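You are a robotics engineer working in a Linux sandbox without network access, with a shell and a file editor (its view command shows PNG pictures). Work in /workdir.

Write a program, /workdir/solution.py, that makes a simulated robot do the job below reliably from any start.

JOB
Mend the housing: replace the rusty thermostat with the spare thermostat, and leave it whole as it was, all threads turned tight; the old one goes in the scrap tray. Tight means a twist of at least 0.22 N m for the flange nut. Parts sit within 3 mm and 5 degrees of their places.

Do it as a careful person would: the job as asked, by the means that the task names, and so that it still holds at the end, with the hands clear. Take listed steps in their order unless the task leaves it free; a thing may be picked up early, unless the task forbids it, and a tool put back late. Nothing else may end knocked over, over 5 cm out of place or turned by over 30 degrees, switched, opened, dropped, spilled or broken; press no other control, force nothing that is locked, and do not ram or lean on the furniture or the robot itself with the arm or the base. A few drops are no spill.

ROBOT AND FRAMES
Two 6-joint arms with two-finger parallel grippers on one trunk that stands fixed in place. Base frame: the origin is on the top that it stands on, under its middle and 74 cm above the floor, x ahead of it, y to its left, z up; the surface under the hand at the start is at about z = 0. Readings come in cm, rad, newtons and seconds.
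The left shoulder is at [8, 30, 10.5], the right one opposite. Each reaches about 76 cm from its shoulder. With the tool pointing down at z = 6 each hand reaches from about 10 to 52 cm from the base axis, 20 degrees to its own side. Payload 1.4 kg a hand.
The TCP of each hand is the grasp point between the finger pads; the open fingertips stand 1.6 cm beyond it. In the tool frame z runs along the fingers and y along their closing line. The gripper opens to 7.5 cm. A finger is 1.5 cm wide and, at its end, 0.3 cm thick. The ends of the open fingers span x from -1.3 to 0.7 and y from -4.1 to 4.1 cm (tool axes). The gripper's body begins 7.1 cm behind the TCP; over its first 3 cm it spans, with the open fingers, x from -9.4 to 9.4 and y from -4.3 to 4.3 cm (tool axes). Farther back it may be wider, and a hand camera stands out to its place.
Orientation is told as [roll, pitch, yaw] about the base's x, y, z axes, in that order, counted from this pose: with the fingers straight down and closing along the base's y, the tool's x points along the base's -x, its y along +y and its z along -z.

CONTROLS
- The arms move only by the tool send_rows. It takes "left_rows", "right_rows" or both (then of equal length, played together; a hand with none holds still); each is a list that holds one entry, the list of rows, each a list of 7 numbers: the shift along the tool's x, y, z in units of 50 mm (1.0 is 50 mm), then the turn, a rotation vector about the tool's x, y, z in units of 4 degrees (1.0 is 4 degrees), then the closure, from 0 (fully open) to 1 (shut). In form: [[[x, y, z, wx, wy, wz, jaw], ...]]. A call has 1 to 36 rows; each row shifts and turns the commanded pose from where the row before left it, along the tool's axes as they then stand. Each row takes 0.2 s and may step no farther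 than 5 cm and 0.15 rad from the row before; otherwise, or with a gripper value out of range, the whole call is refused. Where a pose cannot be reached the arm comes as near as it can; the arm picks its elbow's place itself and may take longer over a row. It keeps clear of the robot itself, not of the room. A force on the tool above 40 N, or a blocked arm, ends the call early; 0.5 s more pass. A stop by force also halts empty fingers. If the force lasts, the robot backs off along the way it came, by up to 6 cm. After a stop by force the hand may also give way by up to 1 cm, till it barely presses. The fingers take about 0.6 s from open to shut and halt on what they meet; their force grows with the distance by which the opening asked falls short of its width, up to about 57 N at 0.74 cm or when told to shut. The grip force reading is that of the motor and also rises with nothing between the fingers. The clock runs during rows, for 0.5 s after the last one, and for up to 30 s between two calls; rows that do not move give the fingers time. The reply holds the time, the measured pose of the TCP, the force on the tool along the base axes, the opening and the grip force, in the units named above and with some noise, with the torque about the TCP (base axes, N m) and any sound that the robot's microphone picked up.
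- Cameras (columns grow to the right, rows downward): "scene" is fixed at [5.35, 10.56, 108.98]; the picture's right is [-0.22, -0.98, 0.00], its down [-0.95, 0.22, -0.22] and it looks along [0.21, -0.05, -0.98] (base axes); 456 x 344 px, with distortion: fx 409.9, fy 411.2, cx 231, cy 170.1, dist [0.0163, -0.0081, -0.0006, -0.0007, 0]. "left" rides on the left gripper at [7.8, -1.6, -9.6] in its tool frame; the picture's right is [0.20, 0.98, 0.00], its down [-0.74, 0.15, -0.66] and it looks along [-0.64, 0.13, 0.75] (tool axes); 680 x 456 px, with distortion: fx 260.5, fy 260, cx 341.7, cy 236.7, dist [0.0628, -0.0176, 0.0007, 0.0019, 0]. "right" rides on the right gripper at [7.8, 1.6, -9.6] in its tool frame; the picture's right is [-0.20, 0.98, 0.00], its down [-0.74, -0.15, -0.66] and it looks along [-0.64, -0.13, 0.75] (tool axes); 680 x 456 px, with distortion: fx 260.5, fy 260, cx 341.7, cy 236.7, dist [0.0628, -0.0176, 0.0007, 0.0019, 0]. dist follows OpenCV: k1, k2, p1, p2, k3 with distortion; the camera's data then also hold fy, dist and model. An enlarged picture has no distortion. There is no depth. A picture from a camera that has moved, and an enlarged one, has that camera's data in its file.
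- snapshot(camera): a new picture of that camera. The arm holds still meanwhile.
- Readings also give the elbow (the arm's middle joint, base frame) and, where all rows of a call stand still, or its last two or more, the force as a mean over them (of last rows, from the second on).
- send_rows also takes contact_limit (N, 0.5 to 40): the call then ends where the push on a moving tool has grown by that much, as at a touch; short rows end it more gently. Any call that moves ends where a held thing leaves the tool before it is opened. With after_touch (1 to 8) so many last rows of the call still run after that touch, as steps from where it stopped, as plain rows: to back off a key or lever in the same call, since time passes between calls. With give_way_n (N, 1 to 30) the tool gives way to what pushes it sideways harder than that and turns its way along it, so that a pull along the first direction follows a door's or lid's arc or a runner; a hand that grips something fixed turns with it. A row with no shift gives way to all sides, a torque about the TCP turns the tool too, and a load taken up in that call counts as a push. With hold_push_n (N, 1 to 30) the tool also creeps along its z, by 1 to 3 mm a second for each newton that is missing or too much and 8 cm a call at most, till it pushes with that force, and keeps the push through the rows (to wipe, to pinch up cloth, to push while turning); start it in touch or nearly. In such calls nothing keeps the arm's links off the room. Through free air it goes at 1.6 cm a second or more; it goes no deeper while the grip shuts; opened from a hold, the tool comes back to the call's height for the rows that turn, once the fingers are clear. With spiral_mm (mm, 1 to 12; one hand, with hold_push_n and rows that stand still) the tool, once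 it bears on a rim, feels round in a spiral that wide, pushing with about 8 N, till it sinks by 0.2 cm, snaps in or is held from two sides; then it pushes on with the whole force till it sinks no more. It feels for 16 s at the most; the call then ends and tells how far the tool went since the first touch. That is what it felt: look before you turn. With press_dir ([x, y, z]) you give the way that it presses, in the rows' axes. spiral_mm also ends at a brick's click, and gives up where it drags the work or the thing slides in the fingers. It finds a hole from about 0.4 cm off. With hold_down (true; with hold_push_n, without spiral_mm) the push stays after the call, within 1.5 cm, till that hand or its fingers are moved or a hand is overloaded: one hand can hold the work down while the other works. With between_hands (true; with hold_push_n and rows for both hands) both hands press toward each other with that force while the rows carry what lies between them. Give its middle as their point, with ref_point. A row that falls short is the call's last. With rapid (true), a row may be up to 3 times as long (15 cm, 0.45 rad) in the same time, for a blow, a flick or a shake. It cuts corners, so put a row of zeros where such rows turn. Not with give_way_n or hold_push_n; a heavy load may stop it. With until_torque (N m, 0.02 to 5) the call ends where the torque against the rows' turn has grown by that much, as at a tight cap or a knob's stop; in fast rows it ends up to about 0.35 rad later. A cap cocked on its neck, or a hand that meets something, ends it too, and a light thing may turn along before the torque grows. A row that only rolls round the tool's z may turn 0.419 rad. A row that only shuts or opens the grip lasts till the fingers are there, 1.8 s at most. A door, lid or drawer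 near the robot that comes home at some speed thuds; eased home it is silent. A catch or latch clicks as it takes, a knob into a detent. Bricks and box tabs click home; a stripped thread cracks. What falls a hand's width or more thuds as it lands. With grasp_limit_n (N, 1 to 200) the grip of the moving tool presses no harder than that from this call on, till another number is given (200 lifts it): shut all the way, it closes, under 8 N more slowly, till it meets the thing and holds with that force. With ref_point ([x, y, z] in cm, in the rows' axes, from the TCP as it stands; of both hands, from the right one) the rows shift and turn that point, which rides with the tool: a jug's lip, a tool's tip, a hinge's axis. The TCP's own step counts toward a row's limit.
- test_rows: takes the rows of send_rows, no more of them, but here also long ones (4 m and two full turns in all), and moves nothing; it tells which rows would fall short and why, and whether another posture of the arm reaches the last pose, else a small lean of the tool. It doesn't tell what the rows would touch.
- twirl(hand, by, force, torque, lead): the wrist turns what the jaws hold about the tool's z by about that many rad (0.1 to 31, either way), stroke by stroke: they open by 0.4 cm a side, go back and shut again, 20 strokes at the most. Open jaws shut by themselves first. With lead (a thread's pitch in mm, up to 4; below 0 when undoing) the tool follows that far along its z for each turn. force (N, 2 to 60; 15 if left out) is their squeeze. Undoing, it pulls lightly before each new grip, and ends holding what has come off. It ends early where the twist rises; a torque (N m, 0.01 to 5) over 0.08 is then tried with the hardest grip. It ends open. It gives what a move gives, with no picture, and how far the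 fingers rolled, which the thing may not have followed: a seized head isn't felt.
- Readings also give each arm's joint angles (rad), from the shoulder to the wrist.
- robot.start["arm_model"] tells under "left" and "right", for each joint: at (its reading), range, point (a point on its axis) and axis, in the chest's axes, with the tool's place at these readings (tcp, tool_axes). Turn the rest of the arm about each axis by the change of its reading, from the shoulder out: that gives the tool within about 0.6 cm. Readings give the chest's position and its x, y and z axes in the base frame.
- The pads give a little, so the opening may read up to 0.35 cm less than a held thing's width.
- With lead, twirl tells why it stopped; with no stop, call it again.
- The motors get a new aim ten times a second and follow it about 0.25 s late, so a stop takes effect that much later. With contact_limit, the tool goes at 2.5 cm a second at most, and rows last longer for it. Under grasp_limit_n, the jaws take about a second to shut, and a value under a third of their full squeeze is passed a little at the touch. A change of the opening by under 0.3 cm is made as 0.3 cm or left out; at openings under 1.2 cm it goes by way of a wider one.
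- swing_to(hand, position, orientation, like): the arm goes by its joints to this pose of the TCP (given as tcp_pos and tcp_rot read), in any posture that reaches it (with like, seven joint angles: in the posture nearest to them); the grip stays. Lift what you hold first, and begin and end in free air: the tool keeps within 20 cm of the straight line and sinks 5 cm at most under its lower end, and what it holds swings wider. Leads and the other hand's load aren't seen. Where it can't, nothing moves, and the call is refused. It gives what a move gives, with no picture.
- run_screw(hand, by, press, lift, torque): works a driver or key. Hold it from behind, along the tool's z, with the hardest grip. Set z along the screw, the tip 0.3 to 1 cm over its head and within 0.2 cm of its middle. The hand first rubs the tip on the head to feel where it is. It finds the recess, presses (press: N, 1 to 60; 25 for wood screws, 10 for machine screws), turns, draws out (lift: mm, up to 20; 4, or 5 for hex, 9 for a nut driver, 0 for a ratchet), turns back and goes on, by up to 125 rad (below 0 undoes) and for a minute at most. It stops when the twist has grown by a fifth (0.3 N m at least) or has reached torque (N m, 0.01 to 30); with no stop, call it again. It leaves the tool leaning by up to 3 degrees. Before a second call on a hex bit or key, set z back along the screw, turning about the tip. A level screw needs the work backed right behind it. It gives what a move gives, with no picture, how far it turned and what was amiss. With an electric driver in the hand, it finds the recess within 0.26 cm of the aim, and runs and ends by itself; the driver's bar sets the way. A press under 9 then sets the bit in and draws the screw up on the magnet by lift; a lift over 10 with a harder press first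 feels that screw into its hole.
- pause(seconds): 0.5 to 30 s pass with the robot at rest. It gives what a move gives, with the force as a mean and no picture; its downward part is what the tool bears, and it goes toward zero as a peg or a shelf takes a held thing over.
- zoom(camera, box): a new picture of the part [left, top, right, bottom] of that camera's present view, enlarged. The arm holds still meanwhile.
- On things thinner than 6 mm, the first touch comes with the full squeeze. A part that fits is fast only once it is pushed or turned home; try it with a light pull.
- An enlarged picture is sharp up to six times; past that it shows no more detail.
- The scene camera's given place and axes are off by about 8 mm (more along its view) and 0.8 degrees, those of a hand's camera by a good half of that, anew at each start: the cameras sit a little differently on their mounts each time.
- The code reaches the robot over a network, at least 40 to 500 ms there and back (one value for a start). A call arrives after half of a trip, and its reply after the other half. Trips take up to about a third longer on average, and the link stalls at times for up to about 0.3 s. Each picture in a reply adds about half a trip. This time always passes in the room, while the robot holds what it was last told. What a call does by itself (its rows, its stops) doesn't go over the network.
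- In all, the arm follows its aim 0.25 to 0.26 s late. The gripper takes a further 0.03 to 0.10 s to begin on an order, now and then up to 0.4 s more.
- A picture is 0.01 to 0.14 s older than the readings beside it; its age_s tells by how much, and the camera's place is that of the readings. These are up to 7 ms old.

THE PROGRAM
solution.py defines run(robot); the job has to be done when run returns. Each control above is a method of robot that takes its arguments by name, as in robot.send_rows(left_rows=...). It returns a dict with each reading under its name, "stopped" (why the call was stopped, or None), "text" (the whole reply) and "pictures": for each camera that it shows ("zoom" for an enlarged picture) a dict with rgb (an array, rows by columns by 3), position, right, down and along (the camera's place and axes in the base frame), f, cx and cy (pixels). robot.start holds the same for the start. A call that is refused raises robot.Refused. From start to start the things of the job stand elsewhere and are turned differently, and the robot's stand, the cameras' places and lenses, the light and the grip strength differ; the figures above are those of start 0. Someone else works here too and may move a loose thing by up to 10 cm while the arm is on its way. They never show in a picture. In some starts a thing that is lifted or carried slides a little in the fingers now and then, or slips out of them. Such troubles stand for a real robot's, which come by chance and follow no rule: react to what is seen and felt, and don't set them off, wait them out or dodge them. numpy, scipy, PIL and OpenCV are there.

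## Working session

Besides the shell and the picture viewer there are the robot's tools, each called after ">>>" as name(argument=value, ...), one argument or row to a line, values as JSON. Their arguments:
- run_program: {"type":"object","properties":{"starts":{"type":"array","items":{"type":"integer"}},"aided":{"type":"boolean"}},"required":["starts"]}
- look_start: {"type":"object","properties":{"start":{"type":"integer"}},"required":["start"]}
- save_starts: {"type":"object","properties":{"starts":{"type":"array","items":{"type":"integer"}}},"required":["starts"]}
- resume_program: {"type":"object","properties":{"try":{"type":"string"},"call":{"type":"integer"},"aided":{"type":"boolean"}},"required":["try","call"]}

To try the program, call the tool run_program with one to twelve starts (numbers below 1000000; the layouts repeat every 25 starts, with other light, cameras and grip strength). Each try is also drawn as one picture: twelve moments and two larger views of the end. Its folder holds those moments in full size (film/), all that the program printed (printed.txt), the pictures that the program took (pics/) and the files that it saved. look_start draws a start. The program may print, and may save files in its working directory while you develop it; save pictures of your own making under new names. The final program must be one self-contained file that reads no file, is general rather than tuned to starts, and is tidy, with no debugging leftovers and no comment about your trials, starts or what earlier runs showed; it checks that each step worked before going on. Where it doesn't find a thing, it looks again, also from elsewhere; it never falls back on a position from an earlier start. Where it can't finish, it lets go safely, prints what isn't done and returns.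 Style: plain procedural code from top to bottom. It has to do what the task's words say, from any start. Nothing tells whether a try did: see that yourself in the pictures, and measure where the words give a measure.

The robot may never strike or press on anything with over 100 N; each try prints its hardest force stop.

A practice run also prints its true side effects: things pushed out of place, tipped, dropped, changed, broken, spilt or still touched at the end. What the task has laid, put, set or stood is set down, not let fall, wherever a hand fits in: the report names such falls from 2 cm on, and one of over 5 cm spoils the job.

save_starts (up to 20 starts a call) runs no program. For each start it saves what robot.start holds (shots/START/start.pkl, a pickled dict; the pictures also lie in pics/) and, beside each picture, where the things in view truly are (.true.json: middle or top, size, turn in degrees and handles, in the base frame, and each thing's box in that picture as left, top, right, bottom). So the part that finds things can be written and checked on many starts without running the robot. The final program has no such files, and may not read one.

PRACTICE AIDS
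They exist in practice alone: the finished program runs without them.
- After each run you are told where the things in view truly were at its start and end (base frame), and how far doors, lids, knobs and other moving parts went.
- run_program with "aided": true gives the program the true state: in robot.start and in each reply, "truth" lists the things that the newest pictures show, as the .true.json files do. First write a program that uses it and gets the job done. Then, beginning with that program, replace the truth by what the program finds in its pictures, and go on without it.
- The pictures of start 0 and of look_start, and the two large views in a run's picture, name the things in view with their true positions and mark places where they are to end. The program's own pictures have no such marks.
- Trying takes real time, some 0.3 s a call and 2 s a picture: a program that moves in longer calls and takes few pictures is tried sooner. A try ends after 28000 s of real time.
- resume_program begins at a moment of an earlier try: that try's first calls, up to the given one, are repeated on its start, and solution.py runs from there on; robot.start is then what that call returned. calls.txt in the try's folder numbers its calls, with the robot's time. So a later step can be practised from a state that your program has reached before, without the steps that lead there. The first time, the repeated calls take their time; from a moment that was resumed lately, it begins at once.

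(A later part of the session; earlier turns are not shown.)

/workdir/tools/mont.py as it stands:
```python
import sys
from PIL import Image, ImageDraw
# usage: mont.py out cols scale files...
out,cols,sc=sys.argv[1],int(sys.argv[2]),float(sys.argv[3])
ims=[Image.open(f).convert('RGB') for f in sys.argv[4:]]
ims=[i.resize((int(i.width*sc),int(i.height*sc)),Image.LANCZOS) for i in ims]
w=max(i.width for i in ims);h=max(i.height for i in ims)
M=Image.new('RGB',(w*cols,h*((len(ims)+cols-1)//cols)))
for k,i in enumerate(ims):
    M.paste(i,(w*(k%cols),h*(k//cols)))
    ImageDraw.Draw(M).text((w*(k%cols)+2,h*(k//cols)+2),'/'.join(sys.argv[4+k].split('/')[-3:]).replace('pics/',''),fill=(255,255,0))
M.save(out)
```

View /workdir/v/a.png

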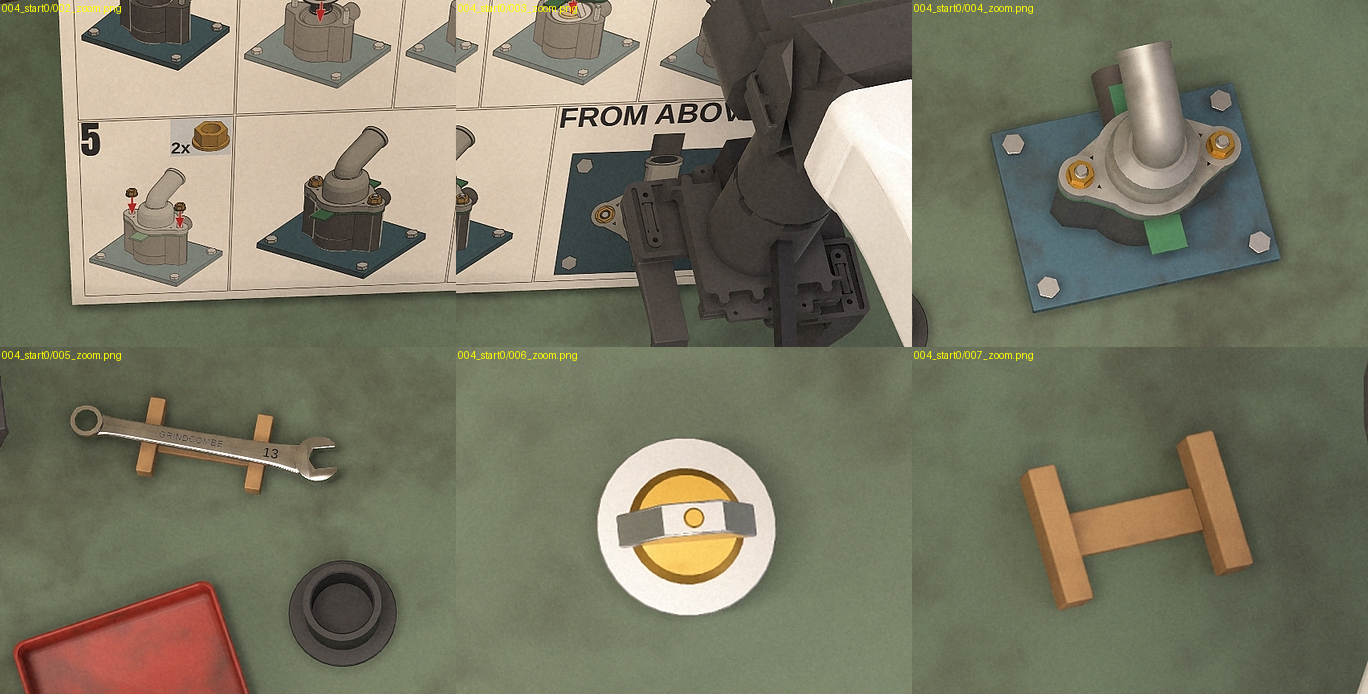

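View /workdir/v/b.png

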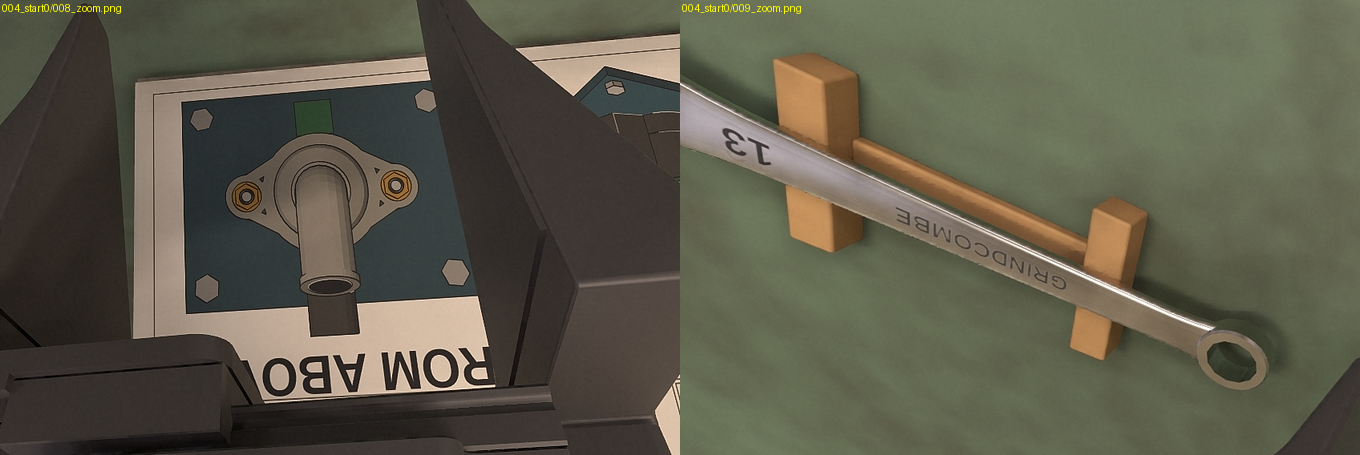

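```bash
cd /workdir; python3 tools/mont.py v/a.png 4 1 $(for i in $(seq 1 12); do echo shots/$i/pics/000_scene.png; done);python3 tools/mont.py v/b.png 4 1 $(for i in $(seq 13 27); do echo shots/$i/pics/000_scene.png; done)
```

```text
(no output)
```

View /workdir/v/a.png

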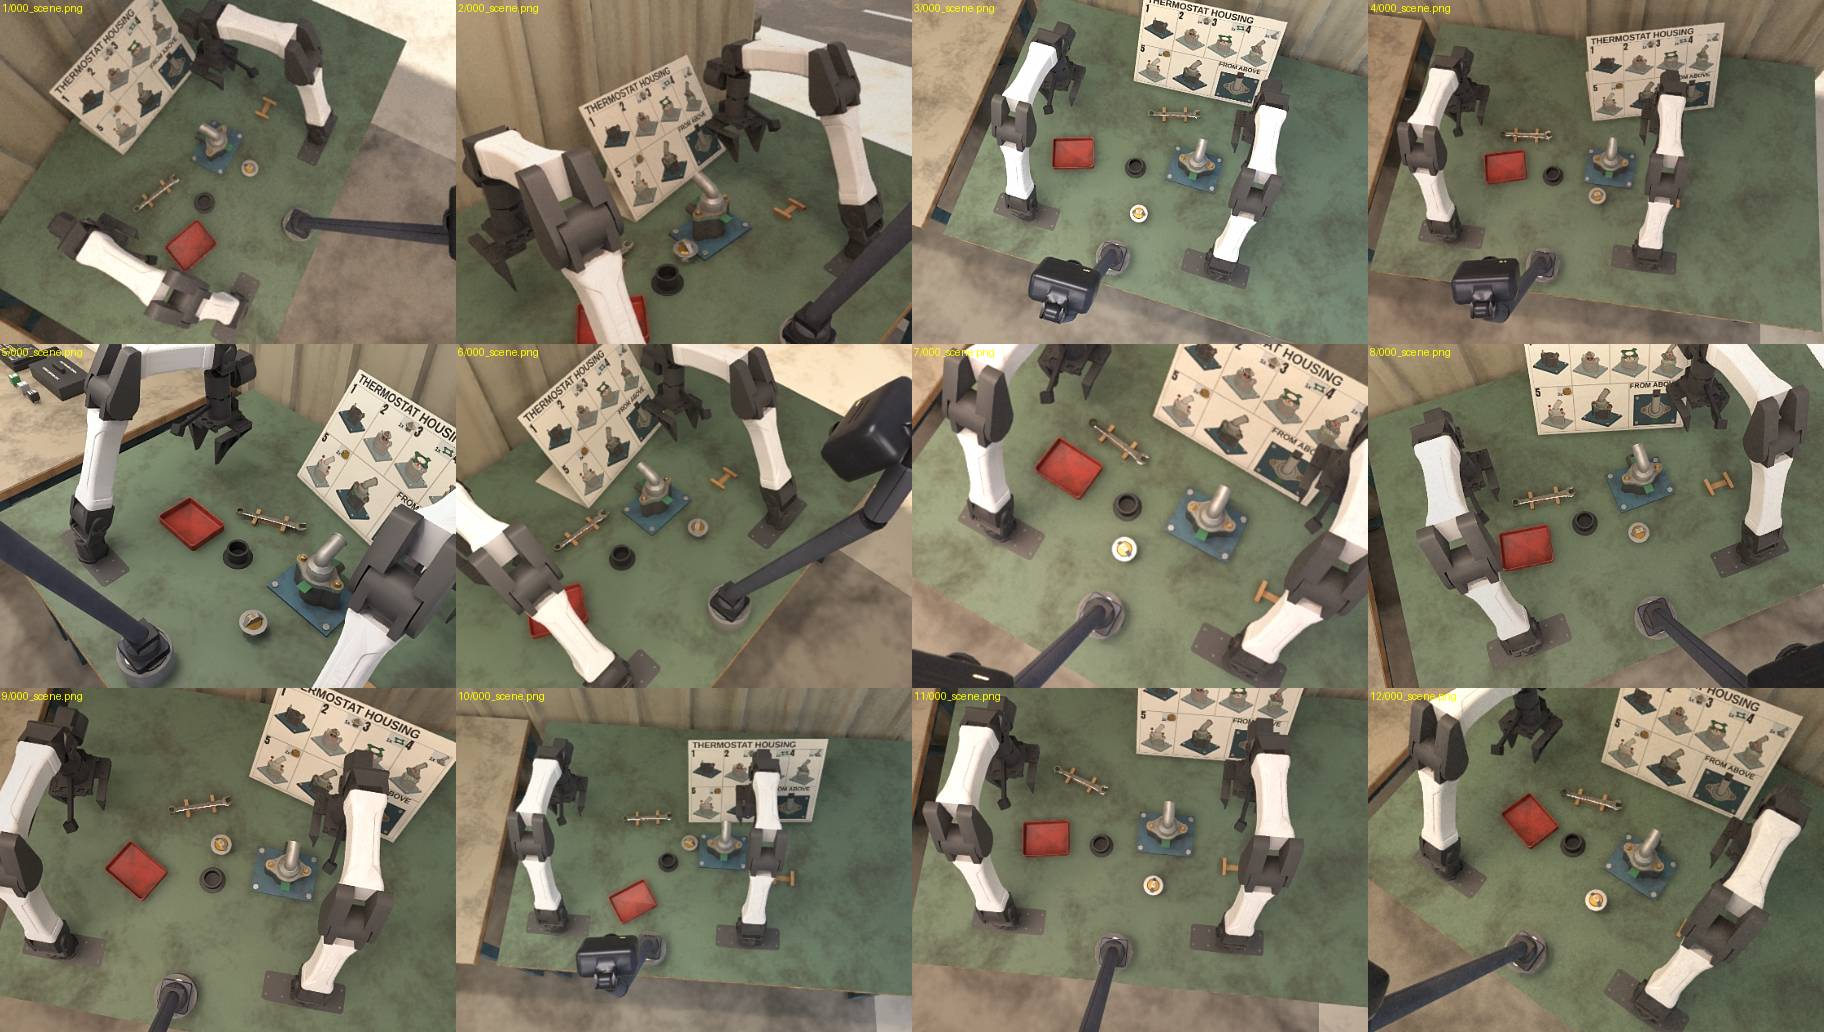

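View /workdir/v/b.png

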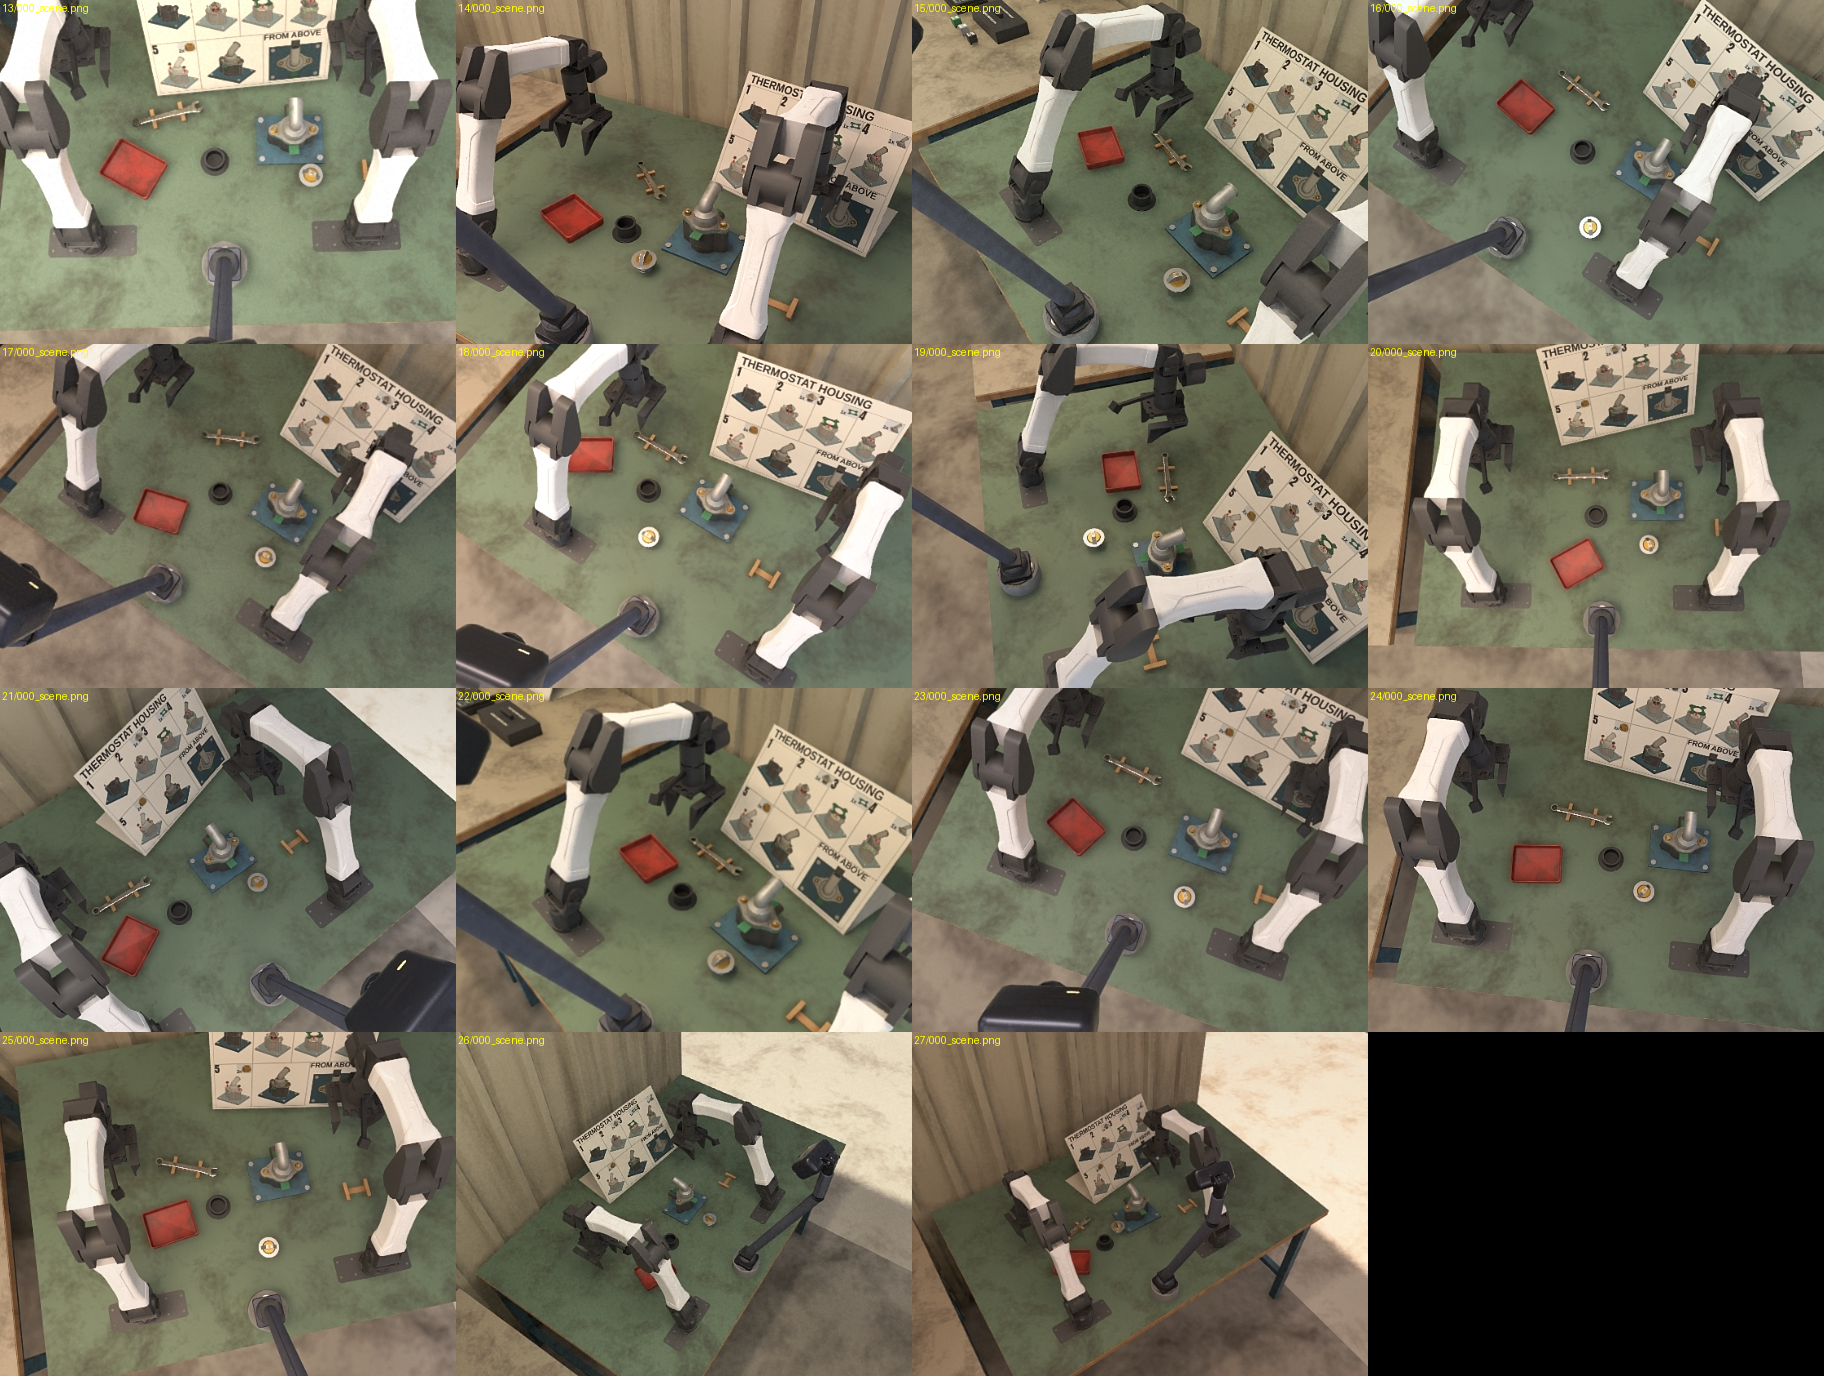

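```bash
cd /workdir; cat > solution.py <<'E'
import numpy as np
def proj(c,p):
    d=np.array(p)-c['position']; z=d@c['along']
    return c['cx']+c['f']*(d@c['right'])/z, c['cy']+c['f']*(d@c['down'])/z
def run(robot):
    c=robot.start['pictures']['scene']
    T={t['name']:t for t in robot.start['truth']}
    def z(p,h):
        u,v=proj(c,p); robot.zoom(camera='scene',box=[max(0,u-h*1.33),max(0,v-h),min(456,u+h*1.33),min(344,v+h)])
    z(T['leaflet']['centre'],90)
    L=np.array(T['leaflet']['centre'])
    for dy in (14,0,-14): z(L+[0,dy,5],35)
    z(np.array(T['green gasket']['centre']),45)
    z(np.array(T['green gasket']['centre']),28)
    z(T['spare thermostat']['centre'],25)
    z(T['thermostat holder']['centre'],25)
E
```

```text
(no output)
```

>>> run_program(
  starts=[22,2],
  aided=true,
)

```text
start 22: the program ran to its end; ended at 2 s after 8 calls; force stops 0; side effects: none; picture: runs/005_start22/film.png
truly, at the start (base frame, cm): spare thermostat middle [22.3, -1.8, 2.5], turned -13.0 degrees; green gasket middle [34.0, -1.0, 6.8], turned -90.0 degrees; outlet elbow middle [35.1, -1.0, 10.9], turned -90.0 degrees; flange nut middle [34.0, 3.3, 8.2], turned -90.0 degrees; flange nut middle [34.0, -5.3, 8.2], turned -90.0 degrees; scrap top [31.1, 31.8, 0.4], turned -97.0 degrees; scrap tray middle [31.1, 31.8, 1.1], turned -97.0 degrees; bench spanner middle [43.6, 21.0, 1.4], turned -89.0 degrees; spanner rest middle [43.6, 21.0, 0.6], turned -89.0 degrees; thermostat holder middle [29.0, 17.0, 1.7], turned -90.0 degrees; gasket rest middle [26.0, -21.0, 0.6], turned -90.0 degrees; leaflet middle [59.7, 5.6, 13.3], turned -96.0 degrees
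truly, at the end (base frame, cm): spare thermostat middle [22.3, -1.8, 2.5], turned -13.0 degrees; green gasket middle [34.0, -1.0, 6.8], turned -90.0 degrees; outlet elbow middle [35.1, -1.0, 10.9], turned -90.0 degrees; flange nut middle [34.0, 3.3, 8.2], turned -90.0 degrees; flange nut middle [34.0, -5.3, 8.2], turned -90.0 degrees; scrap top [31.1, 31.8, 0.4], turned -97.0 degrees; scrap tray middle [31.1, 31.8, 1.1], turned -97.0 degrees; bench spanner middle [43.6, 21.0, 1.4], turned -89.0 degrees; spanner rest middle [43.6, 21.0, 0.6], turned -89.0 degrees; thermostat holder middle [29.0, 17.0, 1.7], turned -90.0 degrees; gasket rest middle [26.0, -21.0, 0.6], turned -90.0 degrees; leaflet middle [59.7, 5.6, 13.3], turned -96.0 degrees

start 2: the program ran to its end; ended at 3 s after 8 calls; force stops 0; side effects: none; picture: runs/005_start2/film.png
truly, at the start (base frame, cm): spare thermostat middle [31.8, -0.8, 2.5], turned -5.0 degrees; green gasket middle [34.0, -11.0, 6.8], turned -90.0 degrees; outlet elbow middle [35.1, -11.0, 10.9], turned -90.0 degrees; flange nut middle [34.0, -6.7, 8.2], turned -90.0 degrees; flange nut middle [34.0, -15.3, 8.2], turned -90.0 degrees; scrap tray middle [27.9, 21.6, 1.1], turned -123.0 degrees; gasket rest middle [26.0, -31.0, 0.6], turned -90.0 degrees; spanner rest middle [40.9, 14.2, 0.6], turned -78.0 degrees; bench spanner middle [40.9, 14.2, 1.4], turned -78.0 degrees; leaflet middle [62.0, -18.9, 13.3], turned -79.0 degrees; thermostat holder middle [29.0, 7.0, 1.7], turned -90.0 degrees
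truly, at the end (base frame, cm): spare thermostat middle [31.8, -0.8, 2.5], turned -5.0 degrees; green gasket middle [34.0, -11.0, 6.8], turned -90.0 degrees; outlet elbow middle [35.1, -11.0, 10.9], turned -90.0 degrees; flange nut middle [34.0, -6.7, 8.2], turned -90.0 degrees; flange nut middle [34.0, -15.3, 8.2], turned -90.0 degrees; scrap tray middle [27.9, 21.6, 1.1], turned -123.0 degrees; gasket rest middle [26.0, -31.0, 0.6], turned -90.0 degrees; spanner rest middle [40.9, 14.2, 0.6], turned -78.0 degrees; bench spanner middle [40.9, 14.2, 1.4], turned -78.0 degrees; leaflet middle [62.0, -18.9, 13.3], turned -79.0 degrees; thermostat holder middle [29.0, 7.0, 1.7], turned -90.0 degrees
```

```bash
cd /workdir; python3 tools/mont.py v/a.png 4 1 runs/005_start22/pics/00[1-8]_zoom.png runs/005_start2/pics/00[1-8]_zoom.png
```

```text
(no output)
```

View /workdir/v/a.png

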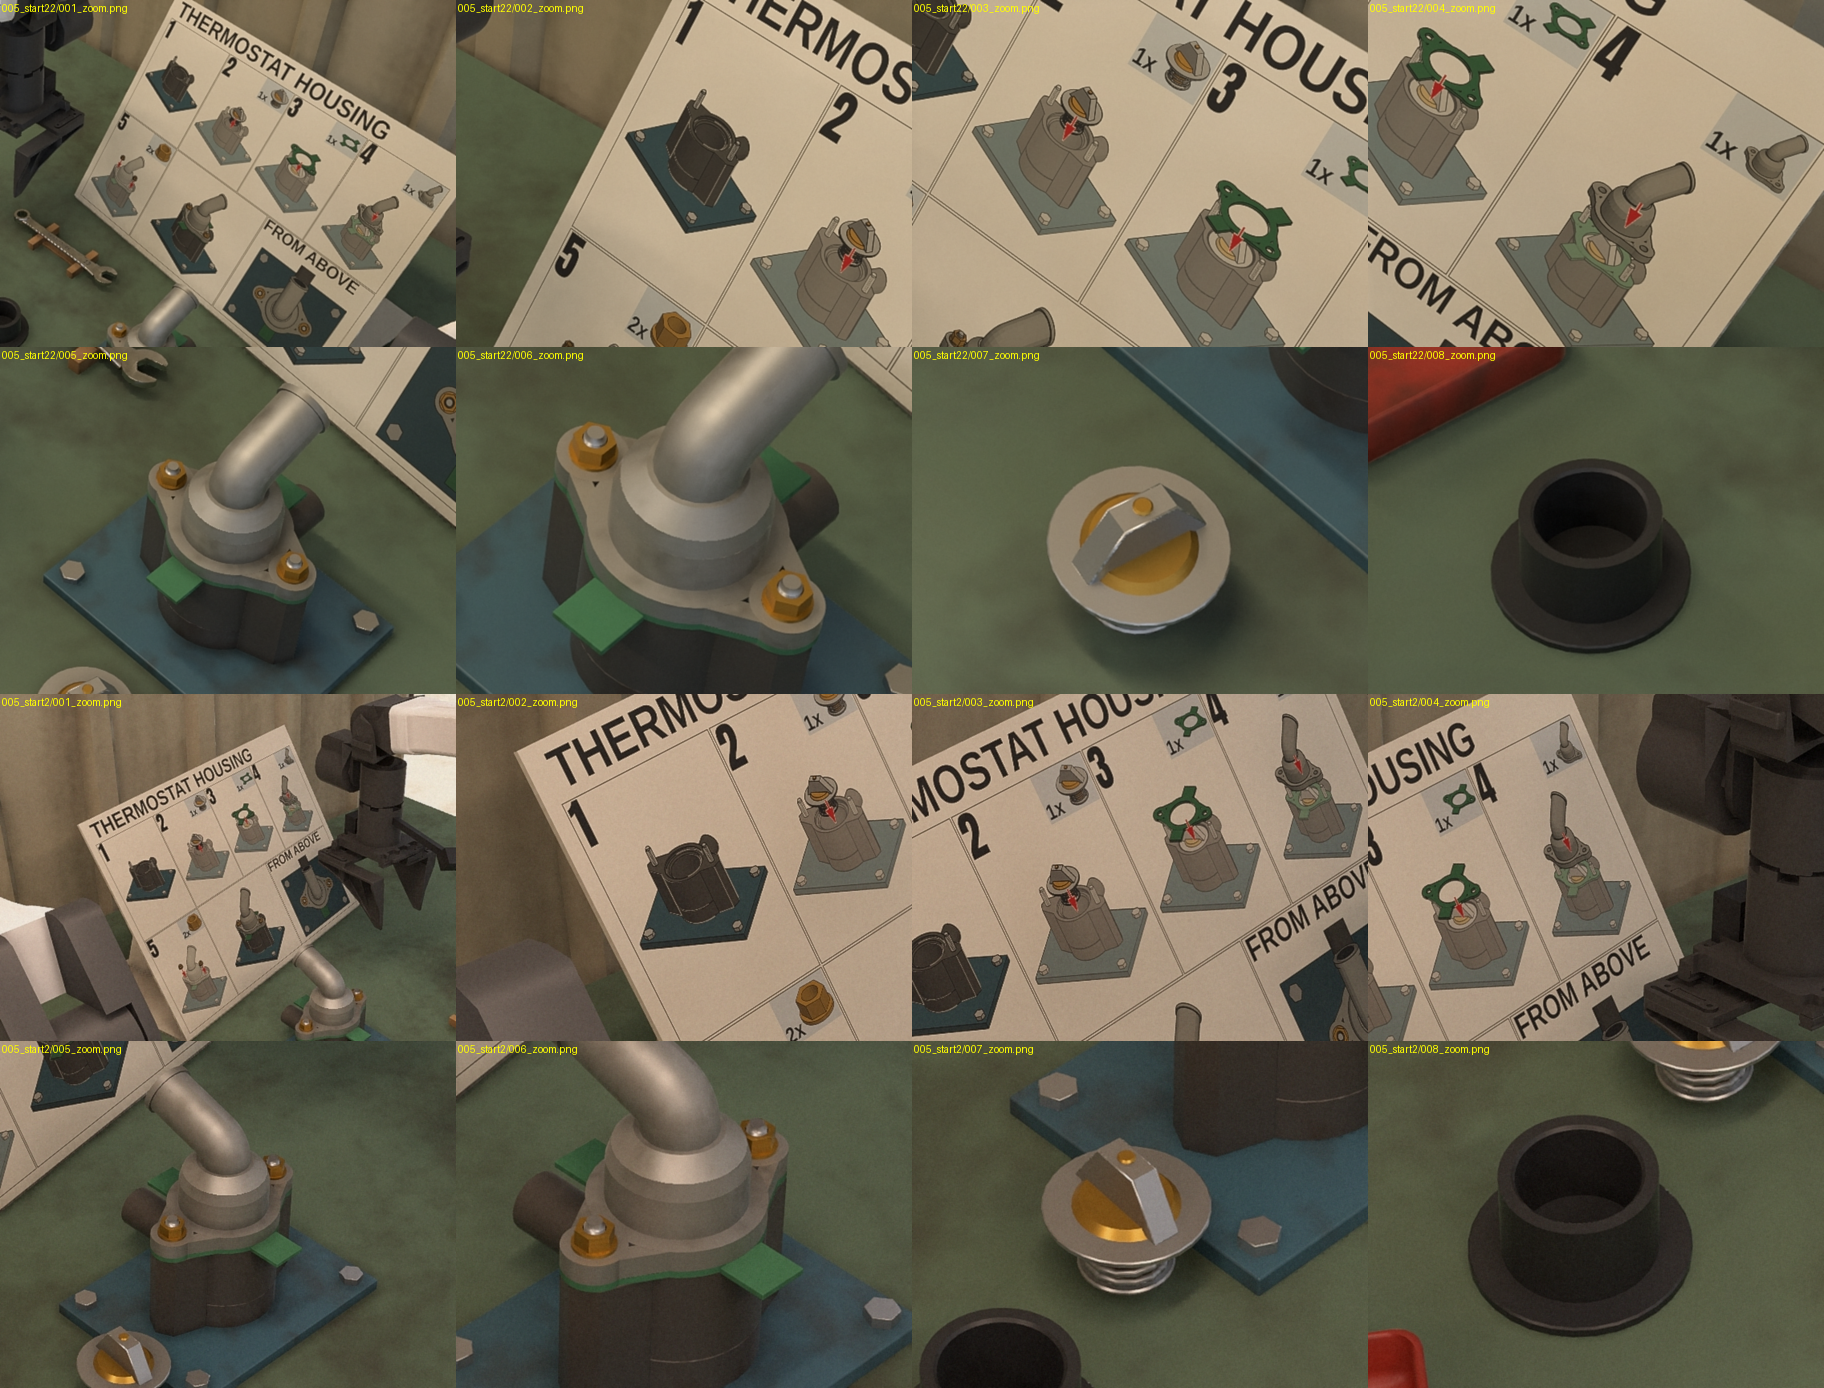

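```bash
cd /workdir; cat > tools/kin.py <<'E'
import numpy as np, pickle
from scipy.spatial.transform import Rotation as Rot
DOWN=np.diag([-1.,1,-1])
def fk(m,q):
    R=np.eye(3);t=np.zeros(3);pts=[];axs=[]
    for i in (0,1,3,4,5,6):
        a=np.array(m['axis'][i]);a=a/np.linalg.norm(a);p=np.array(m['point'][i])
        pts.append(R@p+t+[0,0,10.5]);axs.append(R@a)
        Q=Rot.from_rotvec(a*(q[i]-m['at'][i])).as_matrix()
        t=R@(p-Q@p)+t;R=R@Q
    return R@np.array(m['tcp'])+t+[0,0,10.5],R@np.array(m['tool_axes']).T,np.array(pts),np.array(axs)
def ik(m,p,R,q0=None):
    q=np.array(m['at'] if q0 is None else q0,float);J=[0,1,3,4,5,6];rg=np.array(m['range'])
    for _ in range(60):
        pp,RR,pts,axs=fk(m,q)
        e=np.r_[p-pp,20*Rot.from_matrix(R@RR.T).as_rotvec()]
        if np.linalg.norm(e)<1e-3:break
        A=np.vstack([np.cross(axs,pp-pts).T,20*axs.T])
        d=np.linalg.solve(A.T@A+0.5*np.eye(6),A.T@e);d*=min(1,.3/np.abs(d).max())
        q[J]+=d;q=np.clip(q,rg[:,0],rg[:,1])
    return q,np.linalg.norm(e)
if __name__=='__main__':
    s=pickle.load(open('shots/0/start.pkl','rb'));m=s['arm_model']['right']
    for tilt in (-5,0,5,10,20,30):
      print('tilt',tilt)
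      out=[]
      for r in range(12,62,3):
        ok=[z for z in np.arange(0,30,.5) if ik(m,np.array([6+r,-30,z]),Rot.from_euler('y',-tilt,degrees=True).as_matrix()@DOWN)[1]<.05]
        out.append((r,(float(min(ok)),float(max(ok))) if ok else None))
      print(out)
E
python3 tools/kin.py
cat > solution.py <<'E'
import numpy as np
def run(robot):
    def s(rows,**k):
        r=robot.send_rows(right_rows=[rows],**k)
        print(np.round(np.sum(rows,0)[:6]*[5,5,5,4,4,4],2),r['t'],r['right_tcp_pos'],r['right_tcp_rot'],r['right_contact_force'],r['right_joint angles'],r['stopped'])
        return r
    Z=[0,0,0,0,0,0,0]
    for i in range(3): s([Z])
    s([[.4,0,.1,0,0,0,0]]*4)
    for i in range(2): s([Z])
    for ax in (0,1,2):
      for sg in (1,-1):
        for i in range(7):
            row=list(Z);row[ax]=.02*sg
            s([row])
    for ax in (3,4,5):
      for sg in (1,-1):
        for i in range(5):
            row=list(Z);row[ax]=.25*sg
            r=s([row])
    print(r['text'])
    print({k:v for k,v in r.items() if k!='text'})
E
```

```text
tilt -5
[(12, (0.0, 14.5)), (15, (0.0, 15.5)), (18, (0.0, 16.0)), (21, (0.0, 16.0)), (24, (0.0, 16.0)), (27, (0.0, 15.5)), (30, (0.0, 14.5)), (33, (0.0, 13.0)), (36, (0.0, 11.0)), (39, (0.0, 8.5)), (42, (0.0, 5.0)), (45, None), (48, None), (51, None), (54, None), (57, None), (60, None)]
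tilt 0
[(12, (0.0, 15.5)), (15, (0.0, 17.0)), (18, (0.0, 17.5)), (21, (0.0, 18.0)), (24, (0.0, 18.0)), (27, (0.0, 17.5)), (30, (0.0, 16.5)), (33, (0.0, 15.5)), (36, (0.0, 14.0)), (39, (0.0, 12.0)), (42, (0.0, 9.0)), (45, (0.0, 5.0)), (48, None), (51, None), (54, None), (57, None), (60, None)]
tilt 5
[(12, (0.0, 17.0)), (15, (0.0, 18.0)), (18, (0.0, 19.0)), (21, (0.0, 19.5)), (24, (0.0, 19.5)), (27, (0.0, 19.5)), (30, (0.0, 19.0)), (33, (0.0, 18.0)), (36, (0.0, 16.5)), (39, (0.0, 15.0)), (42, (0.0, 12.5)), (45, (0.0, 9.0)), (48, (0.0, 4.0)), (51, None), (54, None), (57, None), (60, None)]
tilt 10
[(12, (0.0, 18.0)), (15, (0.0, 19.5)), (18, (0.0, 20.5)), (21, (0.0, 21.5)), (24, (0.0, 21.5)), (27, (0.0, 21.5)), (30, (0.0, 21.0)), (33, (0.0, 20.5)), (36, (0.0, 19.5)), (39, (0.0, 18.0)), (42, (0.0, 15.5)), (45, (0.0, 12.5)), (48, (0.0, 8.5)), (51, (0.0, 2.0)), (54, None), (57, None), (60, None)]
tilt 20
[(12, (0.0, 21.0)), (15, (0.0, 22.5)), (18, (0.0, 24.0)), (21, (0.0, 25.0)), (24, (0.0, 25.5)), (27, (0.0, 26.0)), (30, (0.0, 26.0)), (33, (0.0, 25.5)), (36, (0.0, 24.5)), (39, (0.0, 23.5)), (42, (0.0, 21.5)), (45, (0.0, 19.5)), (48, (0.0, 16.0)), (51, (0.0, 12.0)), (54, (0.0, 5.5)), (57, None), (60, None)]
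tilt 30
[(12, (0.0, 24.5)), (15, (0.0, 26.5)), (18, (0.0, 28.0)), (21, (0.0, 29.0)), (24, (0.0, 29.5)), (27, (0.0, 29.5)), (30, (0.0, 29.5)), (33, (0.0, 29.5)), (36, (0.0, 29.5)), (39, (0.0, 28.5)), (42, (0.0, 27.0)), (45, (0.0, 25.0)), (48, (0.0, 22.5)), (51, (0.0, 19.0)), (54, (0.0, 14.5)), (57, (0.0, 9.0)), (60, (0.0, 1.0))]
```

>>> run_program(
  starts=[0],
)

```text
start 0: the program ran to its end; ended at 69 s after 78 calls; force stops 0; side effects: none; picture: runs/006_start0/film.png
truly, at the start (base frame, cm): spare thermostat middle [15.3, -3.8, 2.5], turned 83.0 degrees; green gasket middle [34.0, -11.0, 6.8], turned -90.0 degrees; outlet elbow middle [35.1, -11.0, 10.9], turned -90.0 degrees; flange nut middle [34.0, -6.7, 8.2], turned -90.0 degrees; flange nut middle [34.0, -15.3, 8.2], turned -90.0 degrees; scrap top [26.8, 20.5, 0.4], turned -83.0 degrees; gasket rest middle [26.0, -31.0, 0.6], turned -90.0 degrees; scrap tray middle [26.8, 20.5, 1.1], turned -83.0 degrees; bench spanner middle [41.5, 13.3, 1.4], turned -112.0 degrees; spanner rest middle [41.5, 13.3, 0.6], turned -112.0 degrees; leaflet middle [62.8, -19.5, 13.3], turned -100.0 degrees; thermostat holder middle [29.0, 7.0, 1.7], turned -90.0 degrees
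truly, at the end (base frame, cm): spare thermostat middle [15.3, -3.8, 2.5], turned 83.0 degrees; green gasket middle [34.0, -11.0, 6.8], turned -90.0 degrees; outlet elbow middle [35.1, -11.0, 10.9], turned -90.0 degrees; flange nut middle [34.0, -6.7, 8.2], turned -90.0 degrees; flange nut middle [34.0, -15.3, 8.2], turned -90.0 degrees; scrap top [26.8, 20.5, 0.4], turned -83.0 degrees; gasket rest middle [26.0, -31.0, 0.6], turned -90.0 degrees; scrap tray middle [26.8, 20.5, 1.1], turned -83.0 degrees; bench spanner middle [41.5, 13.3, 1.4], turned -112.0 degrees; spanner rest middle [41.5, 13.3, 0.6], turned -112.0 degrees; thermostat holder middle [29.0, 7.0, 1.7], turned -90.0 degrees; leaflet middle [62.8, -19.5, 13.3], turned -100.0 degrees
.147, 0.0, 1.768, 1.262, 1.564, 0.044] None
[0. 0. 0. 0. 0. 1.] 64.2 [31.79, -29.71, 10.16] [0.003, 0.031, -0.063] [3.0, 0.6, 0.8] [-0.002, 0.147, 0.0, 1.768, 1.258, 1.566, 0.061] None
[ 0.  0.  0.  0.  0. -1.] 65.0 [31.74, -29.73, 10.15] [0.005, 0.035, -0.052] [-0.5, -0.5, -0.3] [-0.002, 0.147, 0.0, 1.768, 1.26, 1.564, 0.051] None
[ 0.  0.  0.  0.  0. -1.] 65.9 [31.73, -29.79, 10.13] [0.005, 0.035, -0.037] [-0.1, 0.5, 0.2] [-0.002, 0.147, 0.0, 1.768, 1.26, 1.564, 0.037] None
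[ 0.  0.  0.  0.  0. -1.] 66.8 [31.73, -29.77, 10.13] [0.005, 0.033, -0.024] [-0.1, 0.3, -0.3] [0.002, 0.147, 0.0, 1.768, 1.26, 1.564, 0.024] None
[ 0.  0.  0.  0.  0. -1.] 67.6 [31.73, -29.86, 10.13] [0.007, 0.035, -0.007] [-1.2, -0.3, 0.0] [0.002, 0.147, 0.0, 1.768, 1.26, 1.564, 0.007] None
[ 0.  0.  0.  0.  0. -1.] 68.5 [31.72, -29.86, 10.15] [0.007, 0.035, 0.008] [0.2, -0.3, 0.5] [0.003, 0.147, 0.0, 1.768, 1.262, 1.566, -0.005] None
t: 68.5
left_tcp_pos: [39.85, 29.66, 11.24]
left_tcp_rot: [-0.005, 0.014, 0.002]
left_contact_force: [-0.9, 0.2, 0.5]
left_torque: [-0.03, 0.01, 0.0]
left_width: 7.5
left_grasp_force: 0.1
left_joint angles: [0.007, 0.445, 0.0, 1.33, 1.379, 1.566, 0.009]
left_elbow: [19.41, 29.9, 34.3]
right_tcp_pos: [31.72, -29.86, 10.15]
right_tcp_rot: [0.007, 0.035, 0.008]
right_contact_force: [0.2, -0.3, 0.5]
right_torque: [0.0, -0.01, -0.01]
right_width: 7.5
right_grasp_force: 0.0
right_joint angles: [0.003, 0.147, 0.0, 1.768, 1.262, 1.566, -0.005]
right_elbow: [11.91, -30.01, 36.59]
right joints allow a turn about the tool's z of: [2.094, -2.094]
chest position: [0.0, 0.02, 10.52]
chest axes: [[1.0, 0.0, 0.0], [0.0, 1.0, 0.0], [0.0, 0.0, 1.0]]
{'stopped': None, 't': 68.5, 'left_tcp_pos': [39.85, 29.66, 11.24], 'left_tcp_rot': [-0.005, 0.014, 0.002], 'left_contact_force': [-0.9, 0.2, 0.5], 'left_torque': [-0.03, 0.01, 0.0], 'left_width': 7.5, 'left_grasp_force': 0.1, 'left_joint angles': [0.007, 0.445, 0.0, 1.33, 1.379, 1.566, 0.009], 'left_elbow': [19.41, 29.9, 34.3], 'right_tcp_pos': [31.72, -29.86, 10.15], 'right_tcp_rot': [0.007, 0.035, 0.008], 'right_contact_force': [0.2, -0.3, 0.5], 'right_torque': [0.0, -0.01, -0.01], 'right_width': 7.5, 'right_grasp_force': 0.0, 'right_joint angles': [0.003, 0.147, 0.0, 1.768, 1.262, 1.566, -0.005], 'right_elbow':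 [11.91, -30.01, 36.59], "right joints allow a turn about the tool's z of": [2.094, -2.094], 'chest position': [0.0, 0.02, 10.52], 'chest axes': [[1.0, 0.0, 0.0], [0.0, 1.0, 0.0], [0.0, 0.0, 1.0]], 'pictures': {}}
```

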